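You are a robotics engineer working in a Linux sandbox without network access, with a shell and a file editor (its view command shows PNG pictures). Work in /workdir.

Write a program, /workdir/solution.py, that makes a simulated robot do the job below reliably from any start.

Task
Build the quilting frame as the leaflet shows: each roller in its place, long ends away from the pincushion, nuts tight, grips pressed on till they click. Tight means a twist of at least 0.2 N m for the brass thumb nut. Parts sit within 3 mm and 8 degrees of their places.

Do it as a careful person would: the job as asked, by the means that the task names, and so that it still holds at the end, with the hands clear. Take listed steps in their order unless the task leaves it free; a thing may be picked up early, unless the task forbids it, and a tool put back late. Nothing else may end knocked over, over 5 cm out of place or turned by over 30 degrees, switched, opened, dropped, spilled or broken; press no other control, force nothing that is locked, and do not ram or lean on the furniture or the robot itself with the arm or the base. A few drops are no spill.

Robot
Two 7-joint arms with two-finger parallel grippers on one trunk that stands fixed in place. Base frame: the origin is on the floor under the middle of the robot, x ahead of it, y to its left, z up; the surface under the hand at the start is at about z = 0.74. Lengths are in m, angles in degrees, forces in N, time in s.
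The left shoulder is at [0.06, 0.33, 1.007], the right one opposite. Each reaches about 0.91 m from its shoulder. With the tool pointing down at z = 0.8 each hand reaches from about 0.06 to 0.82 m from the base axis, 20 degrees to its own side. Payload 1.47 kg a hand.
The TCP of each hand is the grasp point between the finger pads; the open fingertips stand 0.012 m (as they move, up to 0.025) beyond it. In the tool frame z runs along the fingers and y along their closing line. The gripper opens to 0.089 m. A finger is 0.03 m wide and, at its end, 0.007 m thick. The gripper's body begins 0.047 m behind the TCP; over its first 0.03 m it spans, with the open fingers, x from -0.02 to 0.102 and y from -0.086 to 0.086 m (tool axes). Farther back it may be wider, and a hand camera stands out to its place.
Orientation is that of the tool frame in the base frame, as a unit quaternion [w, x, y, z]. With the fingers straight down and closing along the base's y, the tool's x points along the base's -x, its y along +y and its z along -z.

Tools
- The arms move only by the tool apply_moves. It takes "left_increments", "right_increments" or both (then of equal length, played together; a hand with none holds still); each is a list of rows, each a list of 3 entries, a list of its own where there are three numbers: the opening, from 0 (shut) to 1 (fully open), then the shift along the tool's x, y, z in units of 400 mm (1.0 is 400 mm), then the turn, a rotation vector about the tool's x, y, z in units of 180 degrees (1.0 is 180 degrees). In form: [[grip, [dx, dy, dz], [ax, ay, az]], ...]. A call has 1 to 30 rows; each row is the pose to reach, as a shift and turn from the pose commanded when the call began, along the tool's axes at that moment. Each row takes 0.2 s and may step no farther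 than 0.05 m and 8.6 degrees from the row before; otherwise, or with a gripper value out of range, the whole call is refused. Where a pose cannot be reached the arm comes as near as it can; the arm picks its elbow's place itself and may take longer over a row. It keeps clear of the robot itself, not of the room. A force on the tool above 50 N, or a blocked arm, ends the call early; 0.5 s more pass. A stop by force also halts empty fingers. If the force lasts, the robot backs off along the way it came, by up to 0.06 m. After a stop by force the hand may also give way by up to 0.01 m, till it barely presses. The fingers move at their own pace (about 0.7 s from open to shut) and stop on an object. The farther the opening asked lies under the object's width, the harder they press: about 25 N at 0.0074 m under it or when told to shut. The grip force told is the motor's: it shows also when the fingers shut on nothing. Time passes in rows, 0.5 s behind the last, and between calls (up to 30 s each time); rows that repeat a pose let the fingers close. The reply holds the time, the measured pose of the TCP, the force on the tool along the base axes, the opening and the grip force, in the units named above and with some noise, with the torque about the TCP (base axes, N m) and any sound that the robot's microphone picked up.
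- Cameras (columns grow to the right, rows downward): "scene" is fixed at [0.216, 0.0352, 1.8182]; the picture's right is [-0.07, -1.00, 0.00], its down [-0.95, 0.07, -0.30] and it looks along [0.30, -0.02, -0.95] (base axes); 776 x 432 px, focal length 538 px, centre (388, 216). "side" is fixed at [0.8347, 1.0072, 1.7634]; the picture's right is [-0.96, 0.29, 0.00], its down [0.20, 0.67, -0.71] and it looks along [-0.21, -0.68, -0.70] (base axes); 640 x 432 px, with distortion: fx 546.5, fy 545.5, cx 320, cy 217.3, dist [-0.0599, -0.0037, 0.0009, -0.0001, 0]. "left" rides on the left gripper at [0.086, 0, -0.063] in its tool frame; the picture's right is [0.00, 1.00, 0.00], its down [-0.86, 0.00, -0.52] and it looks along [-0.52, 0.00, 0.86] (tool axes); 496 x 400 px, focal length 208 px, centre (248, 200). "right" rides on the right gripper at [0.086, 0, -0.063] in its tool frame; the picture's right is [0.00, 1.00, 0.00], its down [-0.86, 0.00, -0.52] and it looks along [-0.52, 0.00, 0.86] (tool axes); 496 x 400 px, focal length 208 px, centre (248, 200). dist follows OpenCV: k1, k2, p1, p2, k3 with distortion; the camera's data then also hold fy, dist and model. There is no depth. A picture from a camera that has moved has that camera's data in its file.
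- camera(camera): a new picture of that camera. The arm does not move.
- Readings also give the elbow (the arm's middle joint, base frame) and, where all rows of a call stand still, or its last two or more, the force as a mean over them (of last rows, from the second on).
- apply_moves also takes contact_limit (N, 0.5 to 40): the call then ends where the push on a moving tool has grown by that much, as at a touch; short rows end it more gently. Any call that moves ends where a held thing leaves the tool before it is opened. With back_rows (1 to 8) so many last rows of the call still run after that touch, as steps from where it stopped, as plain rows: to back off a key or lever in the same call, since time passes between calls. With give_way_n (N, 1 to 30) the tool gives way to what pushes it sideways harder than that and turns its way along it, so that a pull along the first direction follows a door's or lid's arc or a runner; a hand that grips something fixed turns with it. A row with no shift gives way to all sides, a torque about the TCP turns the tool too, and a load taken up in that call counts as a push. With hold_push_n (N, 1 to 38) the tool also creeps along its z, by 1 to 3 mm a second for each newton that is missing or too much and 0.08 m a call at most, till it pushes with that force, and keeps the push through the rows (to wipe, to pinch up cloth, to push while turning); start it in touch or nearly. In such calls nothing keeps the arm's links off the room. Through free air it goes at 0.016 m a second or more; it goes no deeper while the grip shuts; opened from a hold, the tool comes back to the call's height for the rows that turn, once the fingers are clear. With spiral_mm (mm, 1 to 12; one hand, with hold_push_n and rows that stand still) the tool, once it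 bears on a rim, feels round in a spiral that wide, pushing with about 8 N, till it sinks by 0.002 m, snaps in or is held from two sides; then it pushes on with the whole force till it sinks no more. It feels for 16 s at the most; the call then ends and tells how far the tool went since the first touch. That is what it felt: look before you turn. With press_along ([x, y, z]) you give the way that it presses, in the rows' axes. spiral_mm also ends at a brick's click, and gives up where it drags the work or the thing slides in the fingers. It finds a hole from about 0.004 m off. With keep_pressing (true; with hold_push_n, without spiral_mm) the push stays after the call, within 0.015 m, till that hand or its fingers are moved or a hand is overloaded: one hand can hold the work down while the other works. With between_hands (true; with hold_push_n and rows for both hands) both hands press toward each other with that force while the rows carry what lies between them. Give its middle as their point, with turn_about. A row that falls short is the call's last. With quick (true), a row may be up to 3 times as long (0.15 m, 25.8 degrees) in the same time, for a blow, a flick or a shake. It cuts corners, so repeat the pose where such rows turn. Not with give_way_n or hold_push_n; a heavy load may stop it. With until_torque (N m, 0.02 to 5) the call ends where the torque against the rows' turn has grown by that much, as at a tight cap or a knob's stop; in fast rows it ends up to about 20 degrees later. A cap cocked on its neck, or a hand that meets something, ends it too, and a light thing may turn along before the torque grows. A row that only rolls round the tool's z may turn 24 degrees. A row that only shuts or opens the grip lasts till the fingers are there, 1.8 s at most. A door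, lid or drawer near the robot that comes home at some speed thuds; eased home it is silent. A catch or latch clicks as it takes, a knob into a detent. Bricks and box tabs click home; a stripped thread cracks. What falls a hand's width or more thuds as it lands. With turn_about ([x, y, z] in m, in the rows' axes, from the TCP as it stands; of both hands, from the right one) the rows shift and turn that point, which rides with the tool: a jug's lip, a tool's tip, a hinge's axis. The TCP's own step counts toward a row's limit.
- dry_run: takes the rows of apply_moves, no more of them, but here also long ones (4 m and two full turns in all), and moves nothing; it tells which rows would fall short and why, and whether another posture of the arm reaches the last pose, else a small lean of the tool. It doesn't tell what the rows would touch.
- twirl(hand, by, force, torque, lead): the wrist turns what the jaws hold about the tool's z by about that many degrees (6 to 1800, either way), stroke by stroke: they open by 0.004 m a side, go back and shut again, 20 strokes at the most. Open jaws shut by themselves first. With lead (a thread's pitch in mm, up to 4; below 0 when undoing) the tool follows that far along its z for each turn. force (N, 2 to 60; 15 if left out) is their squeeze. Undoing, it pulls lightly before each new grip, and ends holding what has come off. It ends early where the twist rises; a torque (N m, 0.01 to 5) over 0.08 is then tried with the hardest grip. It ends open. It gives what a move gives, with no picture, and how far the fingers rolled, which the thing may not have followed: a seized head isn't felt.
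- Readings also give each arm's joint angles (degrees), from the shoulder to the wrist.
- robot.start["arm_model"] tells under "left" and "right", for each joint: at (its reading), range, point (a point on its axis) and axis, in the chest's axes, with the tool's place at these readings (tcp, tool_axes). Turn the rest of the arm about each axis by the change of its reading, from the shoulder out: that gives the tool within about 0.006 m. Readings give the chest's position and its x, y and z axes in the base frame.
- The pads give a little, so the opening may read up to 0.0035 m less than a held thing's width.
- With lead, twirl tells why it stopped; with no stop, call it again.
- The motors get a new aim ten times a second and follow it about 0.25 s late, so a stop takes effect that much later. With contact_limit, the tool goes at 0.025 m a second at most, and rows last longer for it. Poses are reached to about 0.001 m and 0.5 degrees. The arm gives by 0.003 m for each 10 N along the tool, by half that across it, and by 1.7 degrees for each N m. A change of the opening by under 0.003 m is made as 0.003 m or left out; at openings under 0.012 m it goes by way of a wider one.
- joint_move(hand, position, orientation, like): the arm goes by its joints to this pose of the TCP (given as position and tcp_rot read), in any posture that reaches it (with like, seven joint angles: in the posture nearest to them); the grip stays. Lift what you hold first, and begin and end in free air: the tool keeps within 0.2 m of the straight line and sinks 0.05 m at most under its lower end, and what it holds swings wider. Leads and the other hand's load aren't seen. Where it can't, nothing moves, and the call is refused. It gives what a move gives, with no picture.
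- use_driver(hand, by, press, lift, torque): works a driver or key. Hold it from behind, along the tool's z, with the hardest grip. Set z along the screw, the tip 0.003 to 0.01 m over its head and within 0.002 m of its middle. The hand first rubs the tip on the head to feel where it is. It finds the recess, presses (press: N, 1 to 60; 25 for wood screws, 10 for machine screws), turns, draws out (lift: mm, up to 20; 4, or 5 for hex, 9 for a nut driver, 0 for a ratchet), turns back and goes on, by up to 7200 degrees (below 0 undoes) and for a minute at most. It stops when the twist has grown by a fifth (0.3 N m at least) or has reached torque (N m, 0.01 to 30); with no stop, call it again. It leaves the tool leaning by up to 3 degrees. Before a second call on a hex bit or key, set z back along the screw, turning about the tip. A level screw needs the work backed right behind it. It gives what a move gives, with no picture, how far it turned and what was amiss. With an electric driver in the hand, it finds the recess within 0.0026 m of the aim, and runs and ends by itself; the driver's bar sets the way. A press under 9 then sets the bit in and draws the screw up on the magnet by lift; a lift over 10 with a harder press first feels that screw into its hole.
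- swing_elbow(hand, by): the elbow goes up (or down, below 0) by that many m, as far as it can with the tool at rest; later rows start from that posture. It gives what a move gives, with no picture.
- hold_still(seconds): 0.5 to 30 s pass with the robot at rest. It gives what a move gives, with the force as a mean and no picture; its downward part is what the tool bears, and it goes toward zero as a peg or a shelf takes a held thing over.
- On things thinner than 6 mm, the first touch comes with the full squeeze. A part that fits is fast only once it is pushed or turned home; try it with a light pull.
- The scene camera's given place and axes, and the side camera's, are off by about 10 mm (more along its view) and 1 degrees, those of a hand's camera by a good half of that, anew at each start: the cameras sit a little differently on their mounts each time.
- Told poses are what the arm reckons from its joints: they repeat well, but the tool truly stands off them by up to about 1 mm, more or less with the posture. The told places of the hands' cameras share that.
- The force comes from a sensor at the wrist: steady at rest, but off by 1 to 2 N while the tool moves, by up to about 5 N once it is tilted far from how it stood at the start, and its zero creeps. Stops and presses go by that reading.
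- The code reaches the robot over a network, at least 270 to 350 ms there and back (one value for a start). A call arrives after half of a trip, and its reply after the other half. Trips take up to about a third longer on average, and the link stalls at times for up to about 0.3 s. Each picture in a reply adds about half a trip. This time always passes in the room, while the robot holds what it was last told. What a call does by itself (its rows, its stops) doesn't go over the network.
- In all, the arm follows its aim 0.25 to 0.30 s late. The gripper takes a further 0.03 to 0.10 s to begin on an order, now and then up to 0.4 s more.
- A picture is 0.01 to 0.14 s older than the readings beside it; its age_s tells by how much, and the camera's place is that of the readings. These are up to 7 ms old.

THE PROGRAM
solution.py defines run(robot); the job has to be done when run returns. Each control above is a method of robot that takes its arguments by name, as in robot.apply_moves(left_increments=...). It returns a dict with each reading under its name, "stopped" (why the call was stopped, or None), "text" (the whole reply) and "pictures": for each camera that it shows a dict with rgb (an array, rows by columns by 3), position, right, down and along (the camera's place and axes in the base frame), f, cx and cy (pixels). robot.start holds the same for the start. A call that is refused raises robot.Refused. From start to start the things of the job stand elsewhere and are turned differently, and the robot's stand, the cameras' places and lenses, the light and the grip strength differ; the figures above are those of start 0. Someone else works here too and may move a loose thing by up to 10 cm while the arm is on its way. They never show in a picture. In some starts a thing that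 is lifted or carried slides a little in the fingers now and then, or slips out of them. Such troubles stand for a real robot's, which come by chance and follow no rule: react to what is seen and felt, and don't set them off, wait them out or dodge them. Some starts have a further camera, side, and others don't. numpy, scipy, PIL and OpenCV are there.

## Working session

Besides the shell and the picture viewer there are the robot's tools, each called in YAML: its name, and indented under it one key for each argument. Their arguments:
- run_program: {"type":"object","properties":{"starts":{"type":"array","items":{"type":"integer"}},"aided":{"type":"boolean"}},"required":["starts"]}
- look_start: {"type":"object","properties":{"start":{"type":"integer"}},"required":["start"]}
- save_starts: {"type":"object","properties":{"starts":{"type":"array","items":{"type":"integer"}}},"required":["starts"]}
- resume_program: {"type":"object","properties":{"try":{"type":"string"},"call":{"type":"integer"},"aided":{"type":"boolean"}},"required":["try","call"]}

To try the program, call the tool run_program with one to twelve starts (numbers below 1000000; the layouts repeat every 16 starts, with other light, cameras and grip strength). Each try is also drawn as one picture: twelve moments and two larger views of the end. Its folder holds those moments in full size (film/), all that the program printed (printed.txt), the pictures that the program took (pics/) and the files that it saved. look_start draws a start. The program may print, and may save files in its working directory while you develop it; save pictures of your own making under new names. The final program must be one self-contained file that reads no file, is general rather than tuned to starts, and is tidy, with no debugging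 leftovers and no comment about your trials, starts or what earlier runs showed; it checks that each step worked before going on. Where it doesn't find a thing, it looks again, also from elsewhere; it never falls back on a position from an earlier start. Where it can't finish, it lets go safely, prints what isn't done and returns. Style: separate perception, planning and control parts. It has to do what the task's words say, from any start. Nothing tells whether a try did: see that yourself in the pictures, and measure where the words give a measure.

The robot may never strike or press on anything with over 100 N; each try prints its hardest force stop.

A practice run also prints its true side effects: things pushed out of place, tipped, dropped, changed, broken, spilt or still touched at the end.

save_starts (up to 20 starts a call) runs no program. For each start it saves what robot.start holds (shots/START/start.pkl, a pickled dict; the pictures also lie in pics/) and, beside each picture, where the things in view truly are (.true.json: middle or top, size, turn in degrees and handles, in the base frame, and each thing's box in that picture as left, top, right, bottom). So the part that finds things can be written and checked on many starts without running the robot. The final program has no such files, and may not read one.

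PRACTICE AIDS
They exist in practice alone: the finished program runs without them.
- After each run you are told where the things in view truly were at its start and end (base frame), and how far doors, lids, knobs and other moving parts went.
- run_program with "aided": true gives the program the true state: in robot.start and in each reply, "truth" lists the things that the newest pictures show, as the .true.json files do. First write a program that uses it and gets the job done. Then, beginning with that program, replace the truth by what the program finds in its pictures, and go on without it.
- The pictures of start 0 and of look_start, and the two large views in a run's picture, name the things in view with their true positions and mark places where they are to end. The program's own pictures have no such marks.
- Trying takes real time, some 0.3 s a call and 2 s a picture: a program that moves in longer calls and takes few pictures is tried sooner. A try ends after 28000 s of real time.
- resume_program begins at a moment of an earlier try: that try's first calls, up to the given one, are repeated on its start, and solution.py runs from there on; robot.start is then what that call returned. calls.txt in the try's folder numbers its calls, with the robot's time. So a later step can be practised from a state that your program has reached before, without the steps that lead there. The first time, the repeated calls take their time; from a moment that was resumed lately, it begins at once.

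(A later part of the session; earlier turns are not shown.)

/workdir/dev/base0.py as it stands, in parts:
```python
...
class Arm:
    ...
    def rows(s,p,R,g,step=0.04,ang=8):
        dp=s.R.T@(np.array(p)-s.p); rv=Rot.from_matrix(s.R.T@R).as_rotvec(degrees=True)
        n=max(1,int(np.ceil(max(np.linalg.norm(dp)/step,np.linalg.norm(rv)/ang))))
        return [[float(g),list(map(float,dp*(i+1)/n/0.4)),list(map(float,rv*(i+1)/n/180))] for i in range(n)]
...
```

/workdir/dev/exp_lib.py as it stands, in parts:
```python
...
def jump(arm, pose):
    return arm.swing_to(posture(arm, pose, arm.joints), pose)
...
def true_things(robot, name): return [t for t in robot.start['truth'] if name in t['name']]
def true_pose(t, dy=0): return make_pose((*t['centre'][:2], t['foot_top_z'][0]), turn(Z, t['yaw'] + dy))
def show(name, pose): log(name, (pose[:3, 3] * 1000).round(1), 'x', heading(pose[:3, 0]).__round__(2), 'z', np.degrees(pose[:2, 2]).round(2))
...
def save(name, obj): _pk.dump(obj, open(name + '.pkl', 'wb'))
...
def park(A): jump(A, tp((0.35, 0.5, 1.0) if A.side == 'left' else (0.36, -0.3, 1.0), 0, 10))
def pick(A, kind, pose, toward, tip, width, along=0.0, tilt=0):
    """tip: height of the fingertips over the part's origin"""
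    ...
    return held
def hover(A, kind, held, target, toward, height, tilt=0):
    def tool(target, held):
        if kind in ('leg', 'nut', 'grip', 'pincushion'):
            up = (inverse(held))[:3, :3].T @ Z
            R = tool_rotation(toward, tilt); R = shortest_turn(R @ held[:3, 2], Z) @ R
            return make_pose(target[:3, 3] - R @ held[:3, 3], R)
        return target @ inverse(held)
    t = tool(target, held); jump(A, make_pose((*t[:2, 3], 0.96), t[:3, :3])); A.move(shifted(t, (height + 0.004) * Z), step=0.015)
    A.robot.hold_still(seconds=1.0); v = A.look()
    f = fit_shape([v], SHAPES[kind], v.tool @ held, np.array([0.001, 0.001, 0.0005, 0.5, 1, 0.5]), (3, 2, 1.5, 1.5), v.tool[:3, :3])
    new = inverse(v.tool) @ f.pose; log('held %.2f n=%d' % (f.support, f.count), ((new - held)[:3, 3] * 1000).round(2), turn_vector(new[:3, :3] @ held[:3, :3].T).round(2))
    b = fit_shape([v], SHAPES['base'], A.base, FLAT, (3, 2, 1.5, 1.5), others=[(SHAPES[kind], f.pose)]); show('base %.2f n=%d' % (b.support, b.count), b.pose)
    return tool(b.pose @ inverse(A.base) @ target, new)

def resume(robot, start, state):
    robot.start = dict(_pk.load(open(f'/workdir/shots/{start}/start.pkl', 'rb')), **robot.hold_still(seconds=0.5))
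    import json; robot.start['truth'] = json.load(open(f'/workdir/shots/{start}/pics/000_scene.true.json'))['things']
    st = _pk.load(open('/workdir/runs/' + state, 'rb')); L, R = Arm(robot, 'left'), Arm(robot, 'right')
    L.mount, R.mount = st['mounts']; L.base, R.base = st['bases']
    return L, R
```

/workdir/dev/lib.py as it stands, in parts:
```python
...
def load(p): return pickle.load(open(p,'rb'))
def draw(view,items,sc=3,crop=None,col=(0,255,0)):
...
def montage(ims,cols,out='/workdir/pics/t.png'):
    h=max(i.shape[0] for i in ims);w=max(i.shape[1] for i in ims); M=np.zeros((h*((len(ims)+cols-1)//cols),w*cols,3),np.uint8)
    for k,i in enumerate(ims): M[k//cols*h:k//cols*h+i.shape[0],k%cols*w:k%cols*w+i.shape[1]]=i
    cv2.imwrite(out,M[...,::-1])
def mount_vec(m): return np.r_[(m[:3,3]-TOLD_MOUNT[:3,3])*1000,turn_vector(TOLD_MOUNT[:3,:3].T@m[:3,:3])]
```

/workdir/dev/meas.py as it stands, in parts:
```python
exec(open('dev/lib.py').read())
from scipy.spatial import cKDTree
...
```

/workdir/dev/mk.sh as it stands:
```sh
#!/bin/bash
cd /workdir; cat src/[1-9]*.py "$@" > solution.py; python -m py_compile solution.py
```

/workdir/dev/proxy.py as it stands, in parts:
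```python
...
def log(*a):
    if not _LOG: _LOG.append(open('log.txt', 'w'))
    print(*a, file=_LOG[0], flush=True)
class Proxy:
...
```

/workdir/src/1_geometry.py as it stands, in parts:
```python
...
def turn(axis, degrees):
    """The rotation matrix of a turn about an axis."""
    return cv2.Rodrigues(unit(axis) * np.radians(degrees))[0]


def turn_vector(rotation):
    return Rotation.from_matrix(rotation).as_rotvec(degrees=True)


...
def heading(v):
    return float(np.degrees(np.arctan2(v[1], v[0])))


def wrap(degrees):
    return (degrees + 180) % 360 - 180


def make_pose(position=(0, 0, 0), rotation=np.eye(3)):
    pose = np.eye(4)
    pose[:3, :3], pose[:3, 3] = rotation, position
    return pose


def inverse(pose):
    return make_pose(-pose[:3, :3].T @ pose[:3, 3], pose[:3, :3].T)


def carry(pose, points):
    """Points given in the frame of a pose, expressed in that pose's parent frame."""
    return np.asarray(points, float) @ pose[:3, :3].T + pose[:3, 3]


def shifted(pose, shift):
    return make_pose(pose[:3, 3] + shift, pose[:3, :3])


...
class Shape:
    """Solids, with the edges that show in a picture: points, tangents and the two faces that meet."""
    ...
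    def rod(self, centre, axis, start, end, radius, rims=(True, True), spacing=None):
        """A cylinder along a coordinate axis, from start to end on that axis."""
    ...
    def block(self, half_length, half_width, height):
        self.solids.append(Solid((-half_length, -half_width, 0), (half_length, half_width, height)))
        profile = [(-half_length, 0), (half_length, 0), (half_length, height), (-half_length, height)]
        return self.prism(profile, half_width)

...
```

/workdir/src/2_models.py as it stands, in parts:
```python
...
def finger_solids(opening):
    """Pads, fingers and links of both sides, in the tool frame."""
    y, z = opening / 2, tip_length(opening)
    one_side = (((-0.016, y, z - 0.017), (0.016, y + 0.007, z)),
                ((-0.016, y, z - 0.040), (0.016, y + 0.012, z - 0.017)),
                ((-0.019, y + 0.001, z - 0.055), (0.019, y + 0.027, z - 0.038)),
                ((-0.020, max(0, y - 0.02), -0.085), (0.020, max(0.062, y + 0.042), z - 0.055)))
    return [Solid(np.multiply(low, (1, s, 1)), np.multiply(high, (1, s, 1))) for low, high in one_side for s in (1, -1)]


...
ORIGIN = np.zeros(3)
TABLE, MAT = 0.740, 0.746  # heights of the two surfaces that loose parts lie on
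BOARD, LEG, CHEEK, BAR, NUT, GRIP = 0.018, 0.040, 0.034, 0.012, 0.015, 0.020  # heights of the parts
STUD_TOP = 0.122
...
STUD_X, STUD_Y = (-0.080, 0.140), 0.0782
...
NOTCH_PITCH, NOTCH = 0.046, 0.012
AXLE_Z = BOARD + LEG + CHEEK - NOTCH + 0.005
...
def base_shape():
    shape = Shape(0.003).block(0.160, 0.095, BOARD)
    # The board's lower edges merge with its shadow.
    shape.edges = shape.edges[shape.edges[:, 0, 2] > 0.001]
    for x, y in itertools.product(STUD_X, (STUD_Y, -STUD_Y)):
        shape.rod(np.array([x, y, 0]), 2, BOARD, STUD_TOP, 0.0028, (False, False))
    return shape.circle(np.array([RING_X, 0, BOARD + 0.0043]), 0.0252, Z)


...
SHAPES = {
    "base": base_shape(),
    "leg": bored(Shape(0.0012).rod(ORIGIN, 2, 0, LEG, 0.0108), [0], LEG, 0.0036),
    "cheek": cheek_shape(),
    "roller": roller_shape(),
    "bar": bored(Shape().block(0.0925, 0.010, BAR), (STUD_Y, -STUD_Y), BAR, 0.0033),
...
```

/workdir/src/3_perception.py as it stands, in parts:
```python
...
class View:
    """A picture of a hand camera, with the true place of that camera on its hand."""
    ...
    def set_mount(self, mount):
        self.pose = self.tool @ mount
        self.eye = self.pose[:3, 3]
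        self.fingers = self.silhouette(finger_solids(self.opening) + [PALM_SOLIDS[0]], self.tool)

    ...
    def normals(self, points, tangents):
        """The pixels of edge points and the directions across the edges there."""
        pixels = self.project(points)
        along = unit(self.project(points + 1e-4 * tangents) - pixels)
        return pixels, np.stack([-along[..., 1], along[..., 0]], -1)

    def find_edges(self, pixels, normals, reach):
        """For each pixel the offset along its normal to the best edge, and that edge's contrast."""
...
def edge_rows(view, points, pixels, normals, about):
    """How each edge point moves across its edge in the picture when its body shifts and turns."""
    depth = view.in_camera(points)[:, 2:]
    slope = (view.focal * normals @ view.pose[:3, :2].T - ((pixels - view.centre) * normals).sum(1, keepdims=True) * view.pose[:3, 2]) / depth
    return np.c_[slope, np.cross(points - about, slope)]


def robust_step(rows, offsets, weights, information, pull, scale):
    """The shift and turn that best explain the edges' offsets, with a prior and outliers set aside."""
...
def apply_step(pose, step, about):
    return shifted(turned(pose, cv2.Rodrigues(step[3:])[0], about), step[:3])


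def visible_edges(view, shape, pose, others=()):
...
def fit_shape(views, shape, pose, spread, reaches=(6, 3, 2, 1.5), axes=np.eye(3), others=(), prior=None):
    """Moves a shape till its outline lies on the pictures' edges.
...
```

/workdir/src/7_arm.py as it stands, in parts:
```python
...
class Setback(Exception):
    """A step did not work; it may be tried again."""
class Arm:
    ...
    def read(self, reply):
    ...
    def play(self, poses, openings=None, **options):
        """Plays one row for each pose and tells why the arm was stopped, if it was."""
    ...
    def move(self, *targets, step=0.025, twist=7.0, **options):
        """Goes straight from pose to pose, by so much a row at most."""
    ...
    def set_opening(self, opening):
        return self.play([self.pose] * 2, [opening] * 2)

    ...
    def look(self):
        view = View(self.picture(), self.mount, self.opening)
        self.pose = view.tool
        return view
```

```bash
cd /workdir; cat > dev/lg.sh <<'E'
#!/bin/bash
sed -e 's/stopped in row \([0-9]*\) ([a-z]* hand): /r\1 /' -e 's/; the commanded pose.*//' -e 's/the force on the tool changed by as much as was asked/touch/' -e "s/'contact_limit'/cl/" -e "s/, /,/g" -e "s/'//g" "$@"
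E
chmod +x dev/lg.sh; dev/lg.sh runs/007_start2/log.txt | awk 'NR<17 || /hold_push|offset|went|held|base|leg|seat|STOP|MOVED|cheek/' | cut -c1-220
```

```text
  #1 t=23.7 hold_ l  {seconds: 0.5} p=[350.4,500.0,1000.5] o=88.7 g=0.1 F=[-0.3,-0.3,0.0] T=[0.04,-0.04,0.0]  
  #1 t=23.7 hold_ r  {seconds: 0.5} p=[360.3,-299.8,1000.0] o=88.7 g=0.1 F=[0.3,-0.1,0.0] T=[0.01,0.05,0.0]  
  #2 t=25.1 apply l 2  p=[390.5,499.7,999.8] o=88.7 g=0.0 F=[-0.5,0.0,0.1] T=[0.01,-0.06,0.0]  
  #3 t=26.4 hold_ l  {seconds: 0.5} p=[390.2,499.6,999.6] o=88.7 g=0.0 F=[-0.3,-0.1,0.2] T=[0.02,-0.03,0.0]  
  #3 t=26.4 hold_ r  {seconds: 0.5} p=[360.3,-299.8,1000.0] o=88.7 g=0.0 F=[0.4,-0.2,-0.2] T=[0.04,0.06,0.01]  
  #4 t=27.7 hold_ l  {seconds: 0.5} p=[390.2,499.6,999.6] o=88.7 g=0.1 F=[-0.4,-0.2,0.2] T=[0.03,-0.04,0.0]  
  #4 t=27.7 hold_ r  {seconds: 0.5} p=[360.3,-299.8,1000.0] o=88.7 g=0.1 F=[0.4,-0.1,-0.5] T=[0.02,0.06,0.0]  
  #5 t=29.1 hold_ l  {seconds: 0.5} p=[390.2,499.6,999.6] o=88.7 g=0.1 F=[-0.4,-0.1,0.2] T=[0.02,-0.05,0.0]  
  #5 t=29.1 hold_ r  {seconds: 0.5} p=[360.3,-299.8,1000.0] o=88.7 g=0.1 F=[0.3,-0.3,-0.1] T=[0.04,0.05,0.01]  
  #6 t=30.4 hold_ l  {seconds: 0.5} p=[390.2,499.6,999.6] o=88.7 g=0.0 F=[-0.5,-0.1,0.1] T=[0.01,-0.05,0.0]  
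  #6 t=30.4 hold_ r  {seconds: 0.5} p=[360.3,-299.8,1000.0] o=88.7 g=0.0 F=[0.4,-0.1,-0.3] T=[0.03,0.05,0.0]  
  #7 t=32.0 apply l 4  p=[430.3,499.5,1000.2] o=88.7 g=0.0 F=[-0.2,0.2,0.1] T=[-0.02,-0.02,0.0]  
  #8 t=33.4 hold_ l  {seconds: 0.5} p=[429.9,499.3,999.9] o=88.7 g=0.0 F=[-0.2,0.0,-0.1] T=[0.01,-0.02,0.0]  
  #8 t=33.4 hold_ r  {seconds: 0.5} p=[360.3,-299.8,1000.0] o=88.7 g=0.0 F=[0.1,-0.1,-0.3] T=[0.02,0.01,0.0]  
  #9 t=34.8 hold_ l  {seconds: 0.5} p=[429.9,499.3,999.8] o=88.7 g=0.0 F=[-0.4,-0.1,0.0] T=[0.01,-0.05,0.0]  
  #9 t=34.8 hold_ r  {seconds: 0.5} p=[360.3,-299.8,1000.0] o=88.7 g=0.0 F=[-0.1,-0.2,-0.2] T=[0.04,-0.01,0.01]  
leg 0.86 [431.9 204.3 746. ] x -136.99 z [0.04 0.14]
held 0.87 n=113 [-0.36 -0.03  0.09] [-0.09 -0.88 -0.  ]
base 0.95 n=457 [558.3  88.1 746. ] x -89.81 z [0.   0.08]
offset (0.002,0) aim [636.4842 167.9761 809.9373]
  #29 t=66.7 apply l 1 {cl: 3} p=[636.7,167.4,911.7] o=21.3 g=27.3 F=[-0.8,0.2,0.1] T=[-0.02,-0.05,-0.01] STOP r1 touch
  #30 t=76.8 apply l 2 {hold_push_n: 5,spiral_mm: 4} p=[635.1,167.8,831.5] o=21.3 g=27.9 F=[-0.7,-0.4,-0.3] T=[-0.04,-0.06,0.0]  
[the left tool went since the first touch: [-0.0019,0.0006,-0.0804]] now [635.1 167.8 831.5]
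offset (0,0.002) aim [636.4842 167.9761 809.9373]
  #34 t=82.3 apply l 1 {cl: 3} p=[637.2,169.4,912.8] o=21.3 g=27.9 F=[-0.6,-0.1,0.9] T=[0.02,-0.06,0.0] STOP r1 touch
  #35 t=93.0 apply l 2 {hold_push_n: 5,spiral_mm: 4} p=[635.3,167.9,833.4] o=21.3 g=27.9 F=[-0.3,0.0,-0.1] T=[0.0,-0.03,0.01]  
[the left tool went since the first touch: [-0.0018,-0.0016,-0.0796]] now [635.3 167.9 833.4]
offset (0,0) aim [636.4842 167.9761 809.9373]
  #39 t=98.3 apply l 1 {cl: 3} p=[636.5,167.9,910.9] o=21.3 g=27.6 F=[-0.2,0.0,-0.2] T=[0.01,-0.03,0.0] STOP r1 touch
  #40 t=109.5 apply l 2 {hold_push_n: 5,spiral_mm: 4} p=[635.7,168.0,830.7] o=21.3 g=27.5 F=[-0.1,0.0,-0.1] T=[0.0,-0.02,0.0]  
[the left tool went since the first touch: [-0.0007,-0.0001,-0.0607]] now [635.7 168.  830.7]
  #41 t=111.2 apply l 5 {cl: 5} p=[635.8,168.0,821.4] o=21.3 g=28.0 F=[-1.5,0.4,1.2] T=[-0.02,-0.11,-0.02] STOP r4 touch
seat expected [636.4842 167.9761 809.9373]
MOVED
leg 0.91 [407.6 147.1 746. ] x -174.0 z [-0.01  0.05]
held 0.85 n=110 [-1.23  0.03 -0.07] [-0.12 -1.37 -0.  ]
base 0.85 n=455 [559.2  88.8 746. ] x -90.03 z [0.11 0.04]
offset (-0.003,0) aim [481.2259 169.0078 809.9828]
  #61 t=141.9 apply l 1 {cl: 3} p=[478.1,168.7,911.2] o=21.3 g=28.1 F=[0.1,-0.1,-0.2] T=[0.01,-0.01,-0.01] STOP r1 touch
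  #62 t=153.6 apply l 2 {hold_push_n: 5,spiral_mm: 4} p=[479.2,169.3,832.1] o=21.3 g=27.7 F=[-0.4,0.0,-0.1] T=[0.01,-0.05,-0.01]  
[the left tool went since the first touch: [0.0013,0.0004,-0.0598]] now [479.2 169.3 832.1]
offset (0,0) aim [481.2259 169.0078 809.9828]
  #66 t=158.9 apply l 1 {cl: 3} p=[481.1,169.0,912.0] o=21.3 g=28.1 F=[-1.1,-0.2,0.1] T=[0.02,-0.05,-0.02] STOP r1 touch
  #67 t=168.8 apply l 2 {hold_push_n: 5,spiral_mm: 4} p=[479.3,169.2,835.6] o=21.3 g=28.1 F=[-0.4,-0.2,0.1] T=[-0.01,-0.05,0.01]  
[the left tool went since the first touch: [-0.002,0.0003,-0.0765]] now [479.3 169.2 835.6]
  #68 t=170.7 apply l 6 {cl: 5} p=[479.5,169.2,821.6] o=21.3 g=27.8 F=[-0.1,0.0,0.1] T=[-0.01,-0.02,0.0] STOP r5 touch
seat expected [481.2259 169.0078 809.9828]
leg 0.94 [318.6  80.1 740. ] x -101.0 z [0.01 0.03]
held 0.81 n=113 [ 0.36 -0.11  0.45] [ 0.05 -0.5   0.  ]
base 0.97 n=290 [558.4  89.7 745.7] x -90.02 z [ 0.19 -0.05]
offset (0,-0.002) aim [480.3268 -51.0482 810.2948]
  #86 t=198.5 apply l 1 {cl: 3} p=[479.9,-53.4,911.4] o=21.6 g=28.3 F=[-0.5,0.0,-0.5] T=[0.04,0.0,0.0] STOP r1 touch
  #87 t=207.2 apply l 2 {hold_push_n: 5,spiral_mm: 4} p=[478.9,-52.0,835.1] o=21.3 g=27.4 F=[0.0,-0.1,-0.1] T=[-0.02,-0.02,0.0]  
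[the left tool went since the first touch: [-0.0008,0.0018,-0.0763]] now [478.9 -52.  835.1]
offset (0,0) aim [480.3268 -51.0482 810.2948]
  #91 t=212.5 apply l 1 {cl: 3} p=[479.5,-51.2,912.0] o=21.3 g=28.3 F=[-0.8,-0.7,0.0] T=[0.01,0.0,0.0] STOP r1 touch
  #92 t=222.1 apply l 2 {hold_push_n: 5,spiral_mm: 4} p=[478.6,-52.3,832.5] o=21.3 g=27.5 F=[-0.2,-0.3,-0.3] T=[0.05,0.01,-0.01]  
[the left tool went since the first touch: [-0.0011,-0.0007,-0.0796]] now [478.6 -52.3 832.5]
  #93 t=223.9 apply l 5 {cl: 5} p=[478.7,-52.2,821.5] o=21.3 g=27.7 F=[-0.3,0.1,0.2] T=[-0.04,0.04,0.0] STOP r4 touch
seat expected [480.3268 -51.0482 810.2948]
leg 0.74 [ 405.4 -128.8  745.9] x -43.0 z [0.08 0.14]
held 0.80 n=112 [-0.73  0.02  0.46] [0.24 0.03 0.  ]
base 0.78 n=394 [555.2  91.5 746. ] x -89.92 z [-0.03 -0.1 ]
offset (0,0) aim [633.7034 -49.1468 810.2345]
  #113 t=258.5 apply r 20 {cl: 5} p=[633.5,-49.3,842.4] o=21.3 g=27.6 F=[0.1,0.6,-0.3] T=[0.02,-0.03,0.0] STOP r15 touch
seat expected [633.7034 -49.1468 810.2345]
cheek 0.86 [ 546.4 -144.8  746. ] x 0.2 z [0.05 0.03]
```

```bash
cd /workdir; cat > dev/t1.py <<'E'
exec(open('dev/lib.py').read())
st=load('runs/006_start2/state.pkl')
def mount_fit(views,items,mount):
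    for reach in (4,3,2,1.5,1.5):
        A=[];b=[];W=[]
        for v in views:
            v.set_mount(mount)
            for sh,pose in items:
                p,t=visible_edges(v,sh,pose)
                if len(p)<3: continue
                uv,nr=v.normals(p,t); off,c=v.find_edges(uv,nr,reach); rows=-edge_rows(v,p,uv,nr,v.eye)
                R=v.tool[:3,:3]; A.append(np.c_[rows[:,:3]@R,rows[:,3:]@R]); b.append(off); W.append((c>5)*np.minimum(c/20,1))
        A=np.vstack(A);b=np.concatenate(b);W=np.concatenate(W)
        s=robust_step(A,b,W,np.eye(6)*1,np.zeros(6),0.7); mount=apply_step(mount,s,mount[:3,3])
    print('med',np.median(abs(b-A@s)),np.median(abs(b)))
    return mount
base=make_pose((0.557,0.088,MAT),turn(Z,-90))
for k,side,ns in ((0,'left',(9,11,15,23,43,46,54)),(1,'right',(4,6))):
    P=[load(f'runs/006_start2/p{n:04d}_{side}.pkl') for n in ns]
    V=[View(p,st['mounts'][k],p['opening']) for p in P]
    for v in V:
        f=fit_shape([v],SHAPES['base'],base,np.array([0.005,0.005,0.005,2,2,5]),(4,2,1.5,1.5)); print((f.pose[:3,3]*1000).round(1),turn_vector(f.pose[:3,:3]@base[:3,:3].T).round(2),f.support,f.count)
    print(mount_vec(st['mounts'][k])); m=mount_fit(V,[(SHAPES['base'],base)],st['mounts'][k]); print(mount_vec(m))
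    for v in V:
        f=fit_shape([v],SHAPES['base'],base,np.array([0.005,0.005,0.0003,.1,.1,5]),(4,2,1.5,1.5)); print((f.pose[:3,3]*1000).round(1),turn_vector(f.pose[:3,:3]@base[:3,:3].T).round(2),f.support,f.count)
E
python dev/t1.py
```

```text
[558.5  87.4 745.1] [-0.65  0.03 -0.01] 0.9199288256227758 562
[558.1  88.2 745.2] [-0.2   0.15  0.09] 0.9551279116384643 666
[558.8  88.9 746.3] [-0.52  0.46  0.18] 0.978494623655914 186
[558.3  88.  746.2] [-0.1  -0.03  0.22] 0.8484036069256122 514
[558.   88.4 745.3] [-0.21  0.06  0.18] 0.9046687650009803 574
[558.6  87.6 746.4] [0.17 0.11 0.04] 0.9747474747474747 198
[558.4  88.4 745.7] [-0.04  0.02  0.05] 0.8454702744799717 472
[-5.244  0.103  3.868  0.149  0.683 -0.134]
med 0.3995139150633905 0.4152684546305701
[-6.465 -0.511  2.315  0.322  0.654  0.032]
[557.   88.1 746.1] [-0.24 -0.01 -0.13] 0.9197758791291143 562
[557.2  88.8 746. ] [-0.04 -0.01 -0.06] 0.959762952062282 666
[557.2  88.9 746.3] [ 0.07  0.05 -0.18] 0.9090909090909091 187
[557.4  87.7 746.7] [0.09 0.1  0.  ] 0.8483719174346877 505
[557.3  88.2 746.2] [ 0.    0.05 -0.01] 0.9093013191781844 568
[557.4  88.8 746.5] [ 0.16 -0.01 -0.12] 0.9158415841584159 202
[557.8  87.6 746.4] [ 0.09 -0.04 -0.15] 0.8509859473368904 462
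[556.1  91.4 744.3] [0.65 0.21 0.16] 0.9530794215505637 399
[556.4  90.2 746. ] [ 0.13 -0.07  0.26] 0.9047323571487357 666
[-5.558  3.341  6.546  0.14  -0.073 -0.056]
med 0.255887389609195 0.25677535272691265
[-5.796  5.872  6.387  0.262 -0.157  0.105]
[557.2  88.  745.8] [0.01 0.03 0.07] 0.8951078568422588 400
[556.9  88.  746.2] [ 0.09 -0.08  0.09] 0.9020362717969326 666
```

```bash
cd /workdir; grep -n "LEGS DONE" -B3 runs/007_start2/log.txt | cut -c1-100; sed -n '126,131p' runs/007_start2/calls.txt; python - <<'E'
s=open('dev/exp_lib.py').read()
s=s.replace("        return target @ inverse(held)\n","""        return min((target @ make_pose(ORIGIN, turn(Z, a)) @ inverse(held) for a in ((0, 180) if kind != 'roller' else (0,))), key=lambda t: abs(wrap(heading(t[:3, 0]) - toward)))\n""")
s=s.replace("A.move(shifted(t, (height + 0.004) * Z), step=0.015)\n","A.move(shifted(t, (height + 0.004) * Z + aside), step=0.015)\n").replace("height, tilt=0):\n    def tool","height, tilt=0, aside=ORIGIN):\n    def tool")
s=s.replace("""    return tool(b.pose @ inverse(A.base) @ target, new)""","""    save('hover%d' % A.robot.n, (v.tool, f.pose, b.pose)); base = b.pose
    if kind in ('cheek', 'bar'):
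        x = carry(inverse(A.base), target[:3, 3])[0]; studs = Shape(0.0015)
        for y in (STUD_Y, -STUD_Y): studs.rod(np.array([x, y, 0]), 2, 0.060, 0.099, 0.0025, (False, False)).rod(np.array([x, y, 0]), 2, 0.101, 0.121, 0.003, (False, True))
        b = fit_shape([v], studs, base, np.array([0.002, 0.002, 0.0001, 0.02, 0.02, 1]), (2.5, 2, 1.5, 1.5), others=[(SHAPES[kind], f.pose)]); show('studs %.2f n=%d' % (b.support, b.count), b.pose)
    return tool(b.pose @ inverse(A.base) @ target, new)""")
open('dev/exp_lib.py','w').write(s)
E
cat > dev/exp1.py <<'E'
def run(robot):
    robot = Proxy(robot); L, R = resume(robot, 2, '006_start2/state.pkl')
    for t_, x in zip(sorted(true_things(robot, 'cheek'), key=lambda t: -t['centre'][1]), STUD_X):
        A = R
        held = pick(A, 'cheek', true_pose(t_, 90), 0, 0.018, 0.020)
        target = A.base @ make_pose((x, 0, BOARD + LEG + 0.002), turn(Z, 90)); h = STUD_TOP - BOARD - LEG - 0.002
        t = hover(A, 'cheek', held, target, 0, h, aside=0.018 * Y)
        t = hover(A, 'cheek', held, target, 0, h)
        for o in [(0.0015, 0), (0, 0.0015), (0, 0)]:
            log('offset', o, 'aim', t[:3, 3] * 1000, heading(t[:3, 0]))
            A.move(shifted(t, [0, 0, h + 0.004])); A.move(shifted(t, [*o, h + 0.003]))
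            if A.move(shifted(t, [*o, h - 0.008]), contact_limit=3):
                A.play([A.pose] * 2, hold_push_n=5, spiral_mm=3)
                log([l for l in A.text.split('\n') if 'went' in l], 'now', A.pose[:3, 3] * 1000, heading(A.pose[:3, 0]))
                if o != (0, 0): A.move(make_pose((*A.pose[:2, 3], t[2, 3] + h + 0.004), A.pose[:3, :3]))
        A.move(make_pose((*A.pose[:2, 3], t[2, 3] - 0.002), A.pose[:3, :3]), step=0.005, contact_limit=6)
        log('seat expected', t[:3, 3] * 1000)
        A.set_opening(0.04); A.move(make_pose((*A.pose[:2, 3], 0.96), A.pose[:3, :3])); A.look()
    park(R)
E
dev/mk.sh dev/proxy.py dev/exp_lib.py dev/exp1.py
```

```text
162-  #115 t=261.8 apply r 5  p=[633.6, -49.6, 960.6] o=40.5 g=0.1 F=[0.1, -0.1, -0.6] T=[0.02, 0.02
163-  #116 camera right
164-  #117 t=265.7 joint r   p=[359.7, -300.4, 999.6] o=40.5 g=0.1 F=[0.0, 0.0, -0.3] T=[0.01, -0.01
165:LEGS DONE
126 260.0 s apply_moves
127 261.8 s apply_moves
128 262.2 s camera
129 265.7 s joint_move
130 268.6 s joint_move
131 271.3 s apply_moves
```

resume_program:
  try: "007_start2"
  call: 129
  aided: true

```text
start 2: the program crashed; ended at 280 s after 9 calls; force stops 0; side effects: qf cheek0 is still touched; picture: runs/008_start2/film.png
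truly, at the start (base frame, m): quilting frame base middle [0.557, 0.088, 0.807], turned -90.0 degrees; round leg middle [0.431, 0.204, 0.766], turned -137.0 degrees; round leg middle [0.318, 0.08, 0.76], turned -101.0 degrees; round leg middle [0.406, -0.13, 0.766], turned -43.0 degrees; round leg middle [0.426, 0.099, 0.766], turned -175.0 degrees; notched cheek middle [0.547, -0.147, 0.763], turned -90.0 degrees; top bar middle [0.654, -0.242, 0.752], turned 95.0 degrees; notched cheek middle [0.547, -0.2, 0.763], turned -90.0 degrees; top bar middle [0.547, -0.306, 0.752], turned -90.0 degrees; cloth roller middle [0.517, 0.379, 0.767], turned 90.0 degrees; cloth roller middle [0.517, 0.319, 0.767], turned 90.0 degrees; cloth roller middle [0.517, 0.439, 0.767], turned 90.0 degrees; pincushion middle [0.414, -0.047, 0.765], turned -90.0 degrees; brass thumb nut middle [0.315, 0.287, 0.747], turned 0.0 degrees; brass thumb nut middle [0.356, 0.215, 0.753], turned -155.0 degrees; brass thumb nut middle [0.317, 0.131, 0.747], turned 4.0 degrees
truly, at the end (base frame, m): quilting frame base middle [0.557, 0.089, 0.807], turned -90.0 degrees; round leg middle [0.634, 0.169, 0.786], turned -60.0 degrees; round leg middle [0.478, -0.051, 0.786], turned -23.0 degrees; round leg middle [0.635, -0.051, 0.786], turned -114.0 degrees; round leg middle [0.479, 0.169, 0.786], turned -96.0 degrees; notched cheek middle [0.547, -0.147, 0.935], turned -90.0 degrees; top bar middle [0.654, -0.242, 0.752], turned 95.0 degrees; notched cheek middle [0.547, -0.2, 0.763], turned -90.0 degrees; top bar middle [0.547, -0.306, 0.752], turned -90.0 degrees; cloth roller middle [0.517, 0.379, 0.767], turned 90.0 degrees; cloth roller middle [0.517, 0.319, 0.767], turned 90.0 degrees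; cloth roller middle [0.517, 0.439, 0.767], turned 90.0 degrees; pincushion middle [0.414, -0.047, 0.765], turned -90.0 degrees; brass thumb nut middle [0.315, 0.287, 0.747], turned 0.0 degrees; brass thumb nut middle [0.356, 0.215, 0.753], turned -155.0 degrees; brass thumb nut middle [0.317, 0.131, 0.747], turned 4.0 degrees
Traceback (most recent call last):
  File "solution.py", line 795, in run
    t = hover(A, 'cheek', held, target, 0, h, aside=0.018 * Y)
  File "solution.py", line 771, in hover
    t = tool(target, held); jump(A, make_pose((*t[:2, 3], 0.96), t[:3, :3])); A.move(shifted(t, (height + 0.004) * Z + aside), step=0.015)
                            ~~~~^^^^^^^^^^^^^^^^^^^^^^^^^^^^^^^^^^^^^^^^^^^^
  File "solution.py", line 727, in jump
    return arm.swing_to(posture(arm, pose, arm.joints), pose)
                        ~~~~~~~^^^^^^^^^^^^^^^^^^^^^^^
  File "solution.py", line 719, in posture
    if not len(Q): raise Setback('unreachable')
                   ^^^^^^^^^^^^^^^^^^^^^^^^^^^^
<run_path>.Setback: unreachable
```

```bash
cd /workdir; dev/lg.sh runs/008_start2/log.txt | awk '/hold_push|offset|went|held|base|stud|seat|STOP|MOVED|cheek|cl:|camera/' | cut -c1-220
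```

```text
  #4 camera right
cheek 0.89 [ 546.5 -145.1  745.9] x 0.19 z [-0.04  0.08]
  #6 t=274.6 apply r 1 {cl: 4} p=[546.2,-145.6,787.9] o=37.2 g=0.1 F=[0.7,0.0,-0.1] T=[0.01,0.09,0.01]  
```

```bash
cd /workdir; python - <<'E'
s=open('dev/exp1.py').read()
s=s.replace("0, 0.018, 0.020)","0, 0.012 if x < 0 else 0.016, 0.020, tilt=25 if x < 0 else 0)").replace("hold_push_n=5, spiral_mm=3","hold_push_n=5, spiral_mm=3, press_along=(A.pose[:3, :3].T @ -Z).tolist()")
open('dev/exp1.py','w').write(s)
s=open('dev/exp_lib.py').read()
s=s.replace("jump(A, make_pose((*t[:2, 3], 0.96), t[:3, :3])); A.move(shifted(t, (height","jump(A, make_pose((*t[:2, 3], 0.945), t[:3, :3])); A.move(shifted(t, (height")
open('dev/exp_lib.py','w').write(s)
E
dev/mk.sh dev/proxy.py dev/exp_lib.py dev/exp1.py
```

```text
(no output)
```

resume_program:
  try: "007_start2"
  call: 129
  aided: true

```text
start 2: the program ran to its end; ended at 399 s after 65 calls; force stops 0; side effects: none; picture: runs/009_start2/film.png
truly, at the start (base frame, m): quilting frame base middle [0.557, 0.088, 0.807], turned -90.0 degrees; round leg middle [0.431, 0.204, 0.766], turned -137.0 degrees; round leg middle [0.318, 0.08, 0.76], turned -101.0 degrees; round leg middle [0.406, -0.13, 0.766], turned -43.0 degrees; round leg middle [0.426, 0.099, 0.766], turned -175.0 degrees; notched cheek middle [0.547, -0.147, 0.763], turned -90.0 degrees; top bar middle [0.654, -0.242, 0.752], turned 95.0 degrees; notched cheek middle [0.547, -0.2, 0.763], turned -90.0 degrees; top bar middle [0.547, -0.306, 0.752], turned -90.0 degrees; cloth roller middle [0.517, 0.379, 0.767], turned 90.0 degrees; cloth roller middle [0.517, 0.319, 0.767], turned 90.0 degrees; cloth roller middle [0.517, 0.439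, 0.767], turned 90.0 degrees; pincushion middle [0.414, -0.047, 0.765], turned -90.0 degrees; brass thumb nut middle [0.315, 0.287, 0.747], turned 0.0 degrees; brass thumb nut middle [0.356, 0.215, 0.753], turned -155.0 degrees; brass thumb nut middle [0.317, 0.131, 0.747], turned 4.0 degrees
truly, at the end (base frame, m): quilting frame base middle [0.554, 0.082, 0.807], turned -91.0 degrees; round leg middle [0.633, 0.161, 0.786], turned -60.0 degrees; round leg middle [0.474, -0.056, 0.786], turned -24.0 degrees; round leg middle [0.631, -0.059, 0.786], turned -114.0 degrees; round leg middle [0.478, 0.164, 0.786], turned -97.0 degrees; notched cheek middle [0.556, 0.163, 0.823], turned -91.0 degrees; top bar middle [0.654, -0.242, 0.752], turned 95.0 degrees; notched cheek middle [0.56, 0.011, 0.776], turned -116.0 degrees; top bar middle [0.547, -0.306, 0.752], turned -90.0 degrees; cloth roller middle [0.517, 0.379, 0.767], turned 90.0 degrees; cloth roller middle [0.517, 0.319, 0.767], turned 90.0 degrees; cloth roller middle [0.517, 0.439, 0.767], turned 90.0 degrees; pincushion middle [0.414, -0.047, 0.765], turned -90.0 degrees; brass thumb nut middle [0.315, 0.287, 0.747], turned 0.0 degrees; brass thumb nut middle [0.356, 0.215, 0.753], turned -155.0 degrees; brass thumb nut middle [0.317, 0.131, 0.747], turned 4.0 degrees
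```

```bash
cd /workdir; dev/lg.sh runs/009_start2/log.txt | awk '/hold_push|offset|went|held|base|stud|seat|STOP|MOVED|cheek|cl:|camera/' | cut -c1-250
```

```text
  #4 camera right
cheek 0.92 [ 546.7 -144.7  745.8] x 0.22 z [0.02 0.  ]
  #6 t=274.5 apply r 1 {cl: 4} p=[537.3,-145.0,779.2] o=37.2 g=0.1 F=[0.0,0.1,0.0] T=[-0.01,-0.01,0.01]  
  #13 camera right
held 0.74 n=193 [-0.12  0.04 -0.07] [ 0.03  0.4  -0.12]
base 0.75 n=330 [555.7  90.7 746.4] x -89.85 z [-0.16  0.17]
studs 0.59 n=59 [554.8  91.1 746.4] x -89.71 z [-0.16  0.17]
  #17 camera right
held 0.78 n=193 [-0.11 -0.08 -0.09] [0.13 0.43 0.03]
base 0.73 n=338 [555.7  90.8 746.3] x -89.89 z [-0.1   0.17]
studs 0.00 n=0 [555.7  90.8 746.3] x -89.89 z [-0.1   0.17]
offset (0.0015,0) aim [545.6142 171.0228 839.8424] 0.22178131177144952
  #20 t=294.9 apply r 1 {cl: 3} p=[546.7,170.8,893.8] o=20.1 g=27.7 F=[-0.3,0.1,-0.3] T=[0.01,0.01,0.01]  
offset (0,0.0015) aim [545.6142 171.0228 839.8424] 0.22178131177144952
  #23 t=298.6 apply r 1 {cl: 3} p=[545.7,171.6,900.4] o=20.1 g=27.2 F=[-0.1,-0.7,-0.5] T=[0.02,0.05,0.03] STOP r1 touch
  #24 t=305.2 apply r 2 {hold_push_n: 5,spiral_mm: 3} p=[545.5,171.5,839.0] o=20.1 g=27.5 F=[0.2,-0.5,0.5] T=[0.08,0.06,-0.02] STOP r2 it sank and bears again,or is held from two sides
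[the right tool went since the first touch: [-0.0001,-0.0002,-0.0607]] now [545.5 171.5 839. ] 0.12363415558925292
offset (0,0) aim [545.6142 171.0228 839.8424] 0.22178131177144952
  #28 t=310.1 apply r 1 {cl: 3} p=[546.1,171.1,894.3] o=20.1 g=28.4 F=[-0.1,-0.3,-0.7] T=[0.05,-0.01,0.02]  
  #29 t=313.3 apply r 12 {cl: 6} p=[546.3,171.2,839.5] o=20.1 g=27.9 F=[-0.9,-0.8,2.4] T=[0.03,-0.23,-0.05]  
seat expected [545.6142 171.0228 839.8424]
  #32 camera right
  #35 camera right
cheek 0.88 [ 546.8 -198.2  746.1] x 0.22 z [-0.04  0.07]
  #37 t=324.5 apply r 1 {cl: 4} p=[546.7,-197.9,785.8] o=37.2 g=0.1 F=[0.1,-0.2,0.0] T=[0.04,0.0,0.01]  
  #44 camera right
held 0.73 n=209 [-0.2  -0.16 -0.01] [-0.04 -0.54 -0.08]
base 0.64 n=306 [555.2  90.9 745.7] x -89.87 z [0.16 0.12]
studs 0.51 n=33 [554.8  91.2 745.7] x -89.78 z [0.16 0.12]
  #48 camera right
held 0.71 n=209 [-0.16 -0.09  0.02] [-0.11 -0.46 -0.02]
base 0.59 n=202 [555.1  90.8 745.8] x -89.97 z [0.07 0.06]
studs 0.00 n=0 [555.1  90.8 745.8] x -89.97 z [0.07 0.06]
offset (0.0015,0) aim [555.1938 -49.261  845.9835] 0.009954273019507034
  #51 t=343.8 apply r 1 {cl: 3} p=[556.4,-50.0,899.1] o=20.1 g=28.0 F=[-0.1,-0.1,-0.7] T=[0.02,-0.02,0.0]  
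offset (0,0.0015) aim [555.1938 -49.261  845.9835] 0.009954273019507034
  #54 t=347.3 apply r 1 {cl: 3} p=[554.8,-48.3,906.9] o=20.1 g=27.4 F=[-0.2,-0.3,-0.6] T=[0.01,-0.04,0.02] STOP r1 touch
  #55 t=368.8 apply r 2 {hold_push_n: 5,spiral_mm: 3} p=[553.0,-55.8,845.2] o=20.1 g=27.7 F=[-3.0,-1.9,7.9] T=[-0.03,0.11,0.52]  
[the right tool went since the first touch: [-0.0022,-0.0072,-0.001]] now [553.  -55.8 845.2] -1.1455428865812454
offset (0,0) aim [555.1938 -49.261  845.9835] 0.009954273019507034
  #59 t=373.7 apply r 1 {cl: 3} p=[555.2,-49.2,907.5] o=20.1 g=27.9 F=[-0.5,-0.3,0.7] T=[0.03,-0.08,-0.01] STOP r1 touch
  #60 t=391.1 apply r 2 {hold_push_n: 5,spiral_mm: 3} p=[558.4,-49.3,906.8] o=20.1 g=27.6 F=[-0.4,-0.7,3.9] T=[-0.04,0.04,0.1]  
[the right tool went since the first touch: [0.0027,-0.0001,-0.0007]] now [558.4 -49.3 906.8] -0.5729581769628879
  #61 t=392.5 apply r 13 {cl: 6} p=[558.2,-49.4,906.8] o=20.1 g=27.9 F=[0.2,0.2,1.4] T=[0.02,-0.12,0.0] STOP r2 touch
seat expected [555.1938 -49.261  845.9835]
  #64 camera right
```

```bash
cd /workdir; python - <<'E'
exec(open('dev/lib.py').read())
st=load('runs/006_start2/state.pkl'); ims=[]
for n in (13,17,44,48):
    p=load(f'runs/009_start2/p{n:04d}_right.pkl'); v=View(p,st['mounts'][1],p['opening']); tool,held,base=load(f'runs/009_start2/hover{n}.pkl')
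    im=draw(v,[],3)[60:1200,480:1020] if n in (13,44) else draw(v,[(SHAPES['cheek'],held),(SHAPES['base'],base)],3)[60:1200,480:1020]
    ims.append(cv2.resize(im,None,fx=.8,fy=.8,interpolation=cv2.INTER_AREA))
montage(ims,4)
E
```

```text
(no output)
```

View /workdir/pics/t.png

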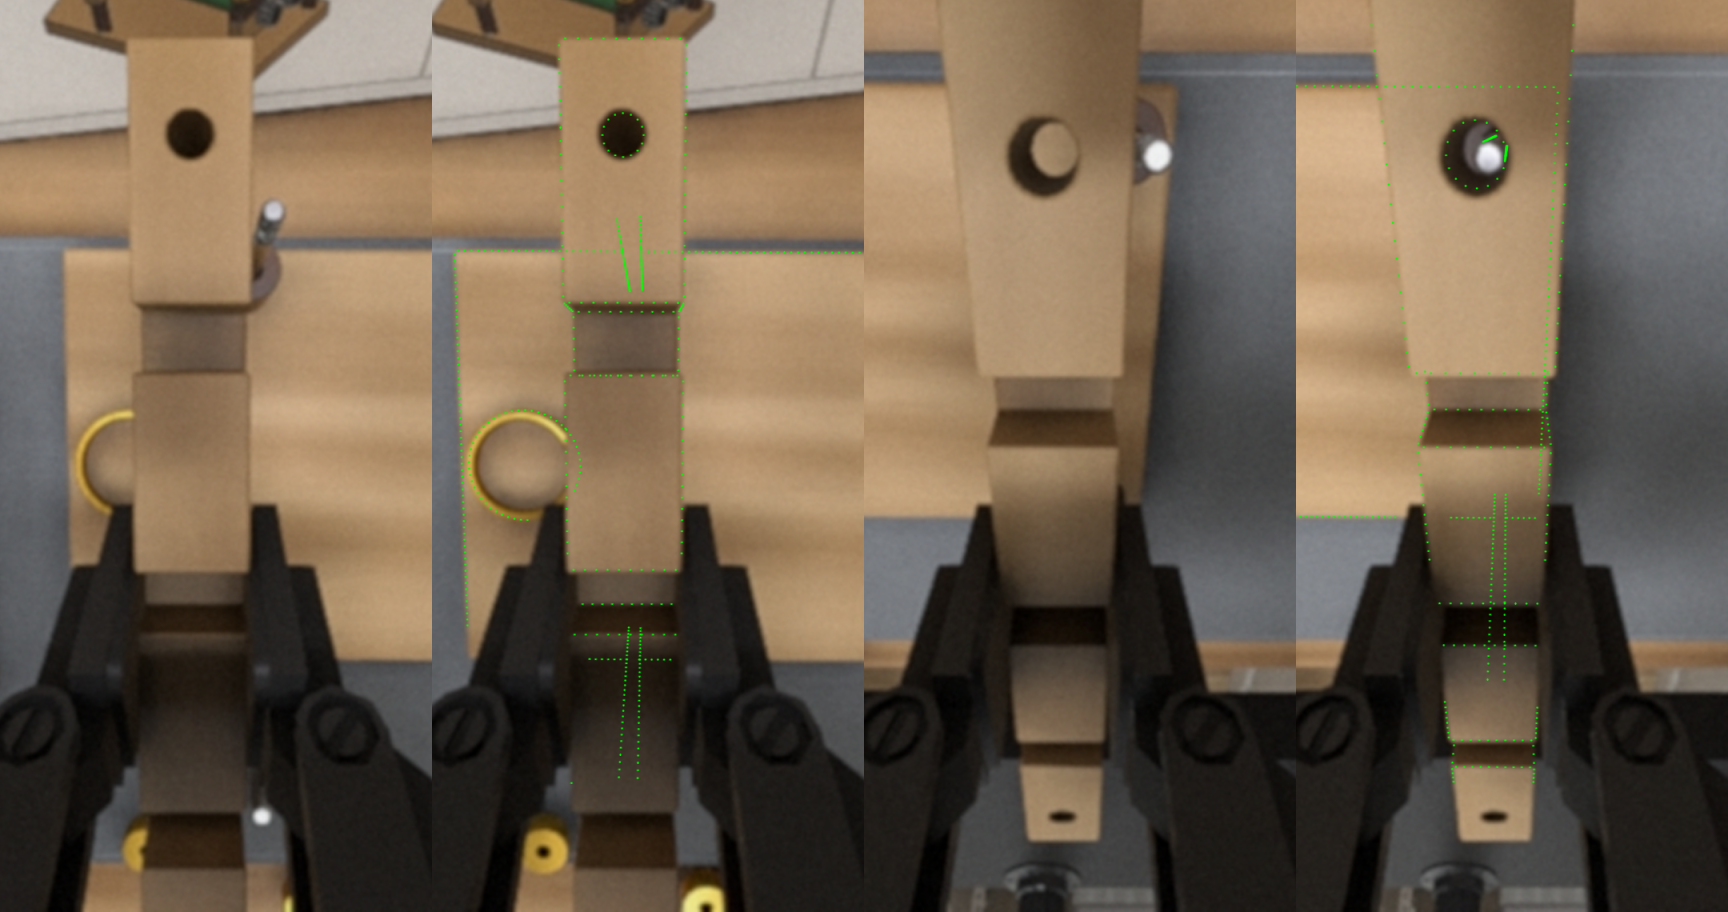

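```bash
cd /workdir; python - <<'E'
s=open('src/2_models.py').read()
s=s.replace("((-0.020, max(0, y - 0.02), -0.085), (0.020, max(0.062, y + 0.042), z - 0.055)))","((-0.020, max(0.012, y - 0.02), -0.085), (0.020, max(0.062, y + 0.042), z - 0.055)))")
s=s.replace("0.018, 0.040, 0.034, 0.012, 0.015, 0.020","0.020, 0.040, 0.034, 0.012, 0.015, 0.020").replace("0.0033)","0.0035)")
s=s.replace("Shape(0.003).block(0.160, 0.095, BOARD)","Shape(0.003).block(0.160, 0.095, BOARD - 0.002)").replace("BOARD + 0.0043","BOARD + 0.0023")
open('src/2_models.py','w').write(s)
E
cat >> dev/exp_lib.py <<'E'
def tap(A, t, h, pattern=((0, 0), (0, -1.2), (0, 1.2), (1.2, 0), (-1.2, 0), (1.2, -1.2), (-1.2, -1.2), (1.2, 1.2), (-1.2, 1.2)), depth=0.007):
    A.move(shifted(t, (h + 0.004) * Z), step=0.01)
    for o in pattern:
        o = np.array([*o, 0]) * 1e-3; up = make_pose((*A.pose[:2, 3], t[2, 3] + h + 0.003), A.pose[:3, :3]); top = shifted(t, o + (h + 0.003) * Z)
        if not A.play([up, top, top] + [shifted(top, -d * Z) for d in np.arange(0.0015, depth + 0.0031, 0.0015)], contact_limit=3):
            log('IN at', o * 1000); return shifted(t, o)
    raise Setback('no hole')
def up(A, z=0.95): A.move(make_pose((*A.pose[:2, 3], z), A.pose[:3, :3]))
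E
cat > dev/exp1.py <<'E'
def run(robot):
    robot = Proxy(robot); L, R = resume(robot, 2, '006_start2/state.pkl')
    A = R; t_ = sorted(true_things(robot, 'cheek'), key=lambda t: -t['centre'][1])[1]
    held = pick(A, 'cheek', true_pose(t_, 90), 0, 0.016, 0.020)
    target = A.base @ make_pose((STUD_X[1], 0, BOARD + LEG), turn(Z, 90)); h = STUD_TOP - BOARD - LEG
    t = tap(A, hover(A, 'cheek', held, target, 0, h, aside=0.017 * Y), h)
    A.move(shifted(t, -0.002 * Z), step=0.005, contact_limit=5); log('seat expected', t[:3, 3] * 1000)
    A.set_opening(0.04); up(A); park(R)
    A = L
    for t_, y in zip(sorted(true_things(robot, 'roller'), key=lambda t: t['centre'][1]), (0, -1, 1)):
        pose = make_pose(np.array(t_['centre']) - 0.007 * X)
        held = pick(A, 'roller', pose, 0, -0.007, 0.026)
        target = A.base @ make_pose((0.030, y * NOTCH_PITCH, AXLE_Z)); h = 0.014
        t = hover(A, 'roller', held, target, -90, h)
        A.move(shifted(t, 0.012 * Z), step=0.01); A.move(shifted(t, -0.003 * Z), step=0.002, contact_limit=4); log('seat expected', t[:3, 3] * 1000)
        A.set_opening(0.036); up(A); A.look()
    park(L); A = R
    for t_, x in zip(sorted(true_things(robot, 'bar'), key=lambda t: -t['centre'][1]), STUD_X):
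        held = pick(A, 'bar', true_pose(t_, 90), 0, 0.003, 0.020, tilt=20 if x < 0 else 0)
        target = A.base @ make_pose((x, 0, BOARD + LEG + CHEEK), turn(Z, 90)); h = STUD_TOP - BOARD - LEG - CHEEK
        t = tap(A, hover(A, 'bar', held, target, 0, h, aside=0.017 * Y), h)
        A.move(shifted(t, -0.002 * Z), step=0.003, contact_limit=4); log('seat expected', t[:3, 3] * 1000)
        A.set_opening(0.03); up(A); A.look()
    park(R); log('BARS DONE'); A = L
    t_ = true_things(robot, 'nut')[1]
    held = pick(A, 'nut', true_pose(t_), 0, 0.005, 0.025)
    target = A.base @ make_pose((STUD_X[0], -STUD_Y, BOARD + LEG + CHEEK + BAR)); h = STUD_TOP - BOARD - LEG - CHEEK - BAR
    t = hover(A, 'nut', held, target, 0, h, aside=-0.022 * X); log('stud top touch expected', (t[2, 3] + h) * 1000, 'seat', t[:3, 3] * 1000)
    A.move(shifted(t, (h + 0.004) * Z), step=0.01); A.look(); log('HOVER')
    A.move(shifted(t, 0.004 * Z), step=0.001, contact_limit=3); A.look()
    for by in (90, 360):
        A.read(robot.twirl(hand='left', by=by, lead=1.0, torque=0.25)); log(A.text); A.look()
E
dev/mk.sh dev/proxy.py dev/exp_lib.py dev/exp1.py; sed -n '160,162p' runs/009_start2/calls.txt
```

```text
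160 316.6 s apply_moves
161 317.0 s camera
162 319.1 s joint_move
```

resume_program:
  try: "009_start2"
  call: 161
  aided: true

```text
start 2: the program ran to its end; ended at 579 s after 135 calls; force stops 0; side effects: none; picture: runs/010_start2/film.png
truly, at the start (base frame, m): quilting frame base middle [0.557, 0.088, 0.807], turned -90.0 degrees; round leg middle [0.431, 0.204, 0.766], turned -137.0 degrees; round leg middle [0.318, 0.08, 0.76], turned -101.0 degrees; round leg middle [0.406, -0.13, 0.766], turned -43.0 degrees; round leg middle [0.426, 0.099, 0.766], turned -175.0 degrees; notched cheek middle [0.547, -0.147, 0.763], turned -90.0 degrees; top bar middle [0.654, -0.242, 0.752], turned 95.0 degrees; notched cheek middle [0.547, -0.2, 0.763], turned -90.0 degrees; top bar middle [0.547, -0.306, 0.752], turned -90.0 degrees; cloth roller middle [0.517, 0.379, 0.767], turned 90.0 degrees; cloth roller middle [0.517, 0.319, 0.767], turned 90.0 degrees; cloth roller middle [0.517, 0.439, 0.767], turned 90.0 degrees; pincushion middle [0.414, -0.047, 0.765], turned -90.0 degrees; brass thumb nut middle [0.315, 0.287, 0.747], turned 0.0 degrees; brass thumb nut middle [0.356, 0.215, 0.753], turned -155.0 degrees; brass thumb nut middle [0.317, 0.131, 0.747], turned 4.0 degrees
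truly, at the end (base frame, m): quilting frame base middle [0.557, 0.089, 0.807], turned -90.0 degrees; round leg middle [0.635, 0.169, 0.786], turned -60.0 degrees; round leg middle [0.478, -0.051, 0.786], turned -23.0 degrees; round leg middle [0.635, -0.051, 0.786], turned -114.0 degrees; round leg middle [0.479, 0.17, 0.786], turned -96.0 degrees; notched cheek middle [0.557, 0.17, 0.823], turned -90.0 degrees; top bar middle [0.556, 0.17, 0.846], turned 90.0 degrees; notched cheek middle [0.556, -0.051, 0.823], turned -90.0 degrees; top bar middle [0.557, -0.051, 0.846], turned -90.0 degrees; cloth roller middle [0.511, 0.051, 0.833], turned 0.0 degrees; cloth roller middle [0.557, 0.051, 0.833], turned 0.0 degrees; cloth roller middle [0.603, 0.053, 0.833], turned 0.0 degrees; pincushion middle [0.414, -0.047, 0.765], turned -90.0 degrees; brass thumb nut middle [0.315, 0.287, 0.747], turned 0.0 degrees; brass thumb nut middle [0.479, 0.17, 0.864], turned 113.0 degrees; brass thumb nut middle [0.317, 0.131, 0.747], turned 4.0 degrees
```

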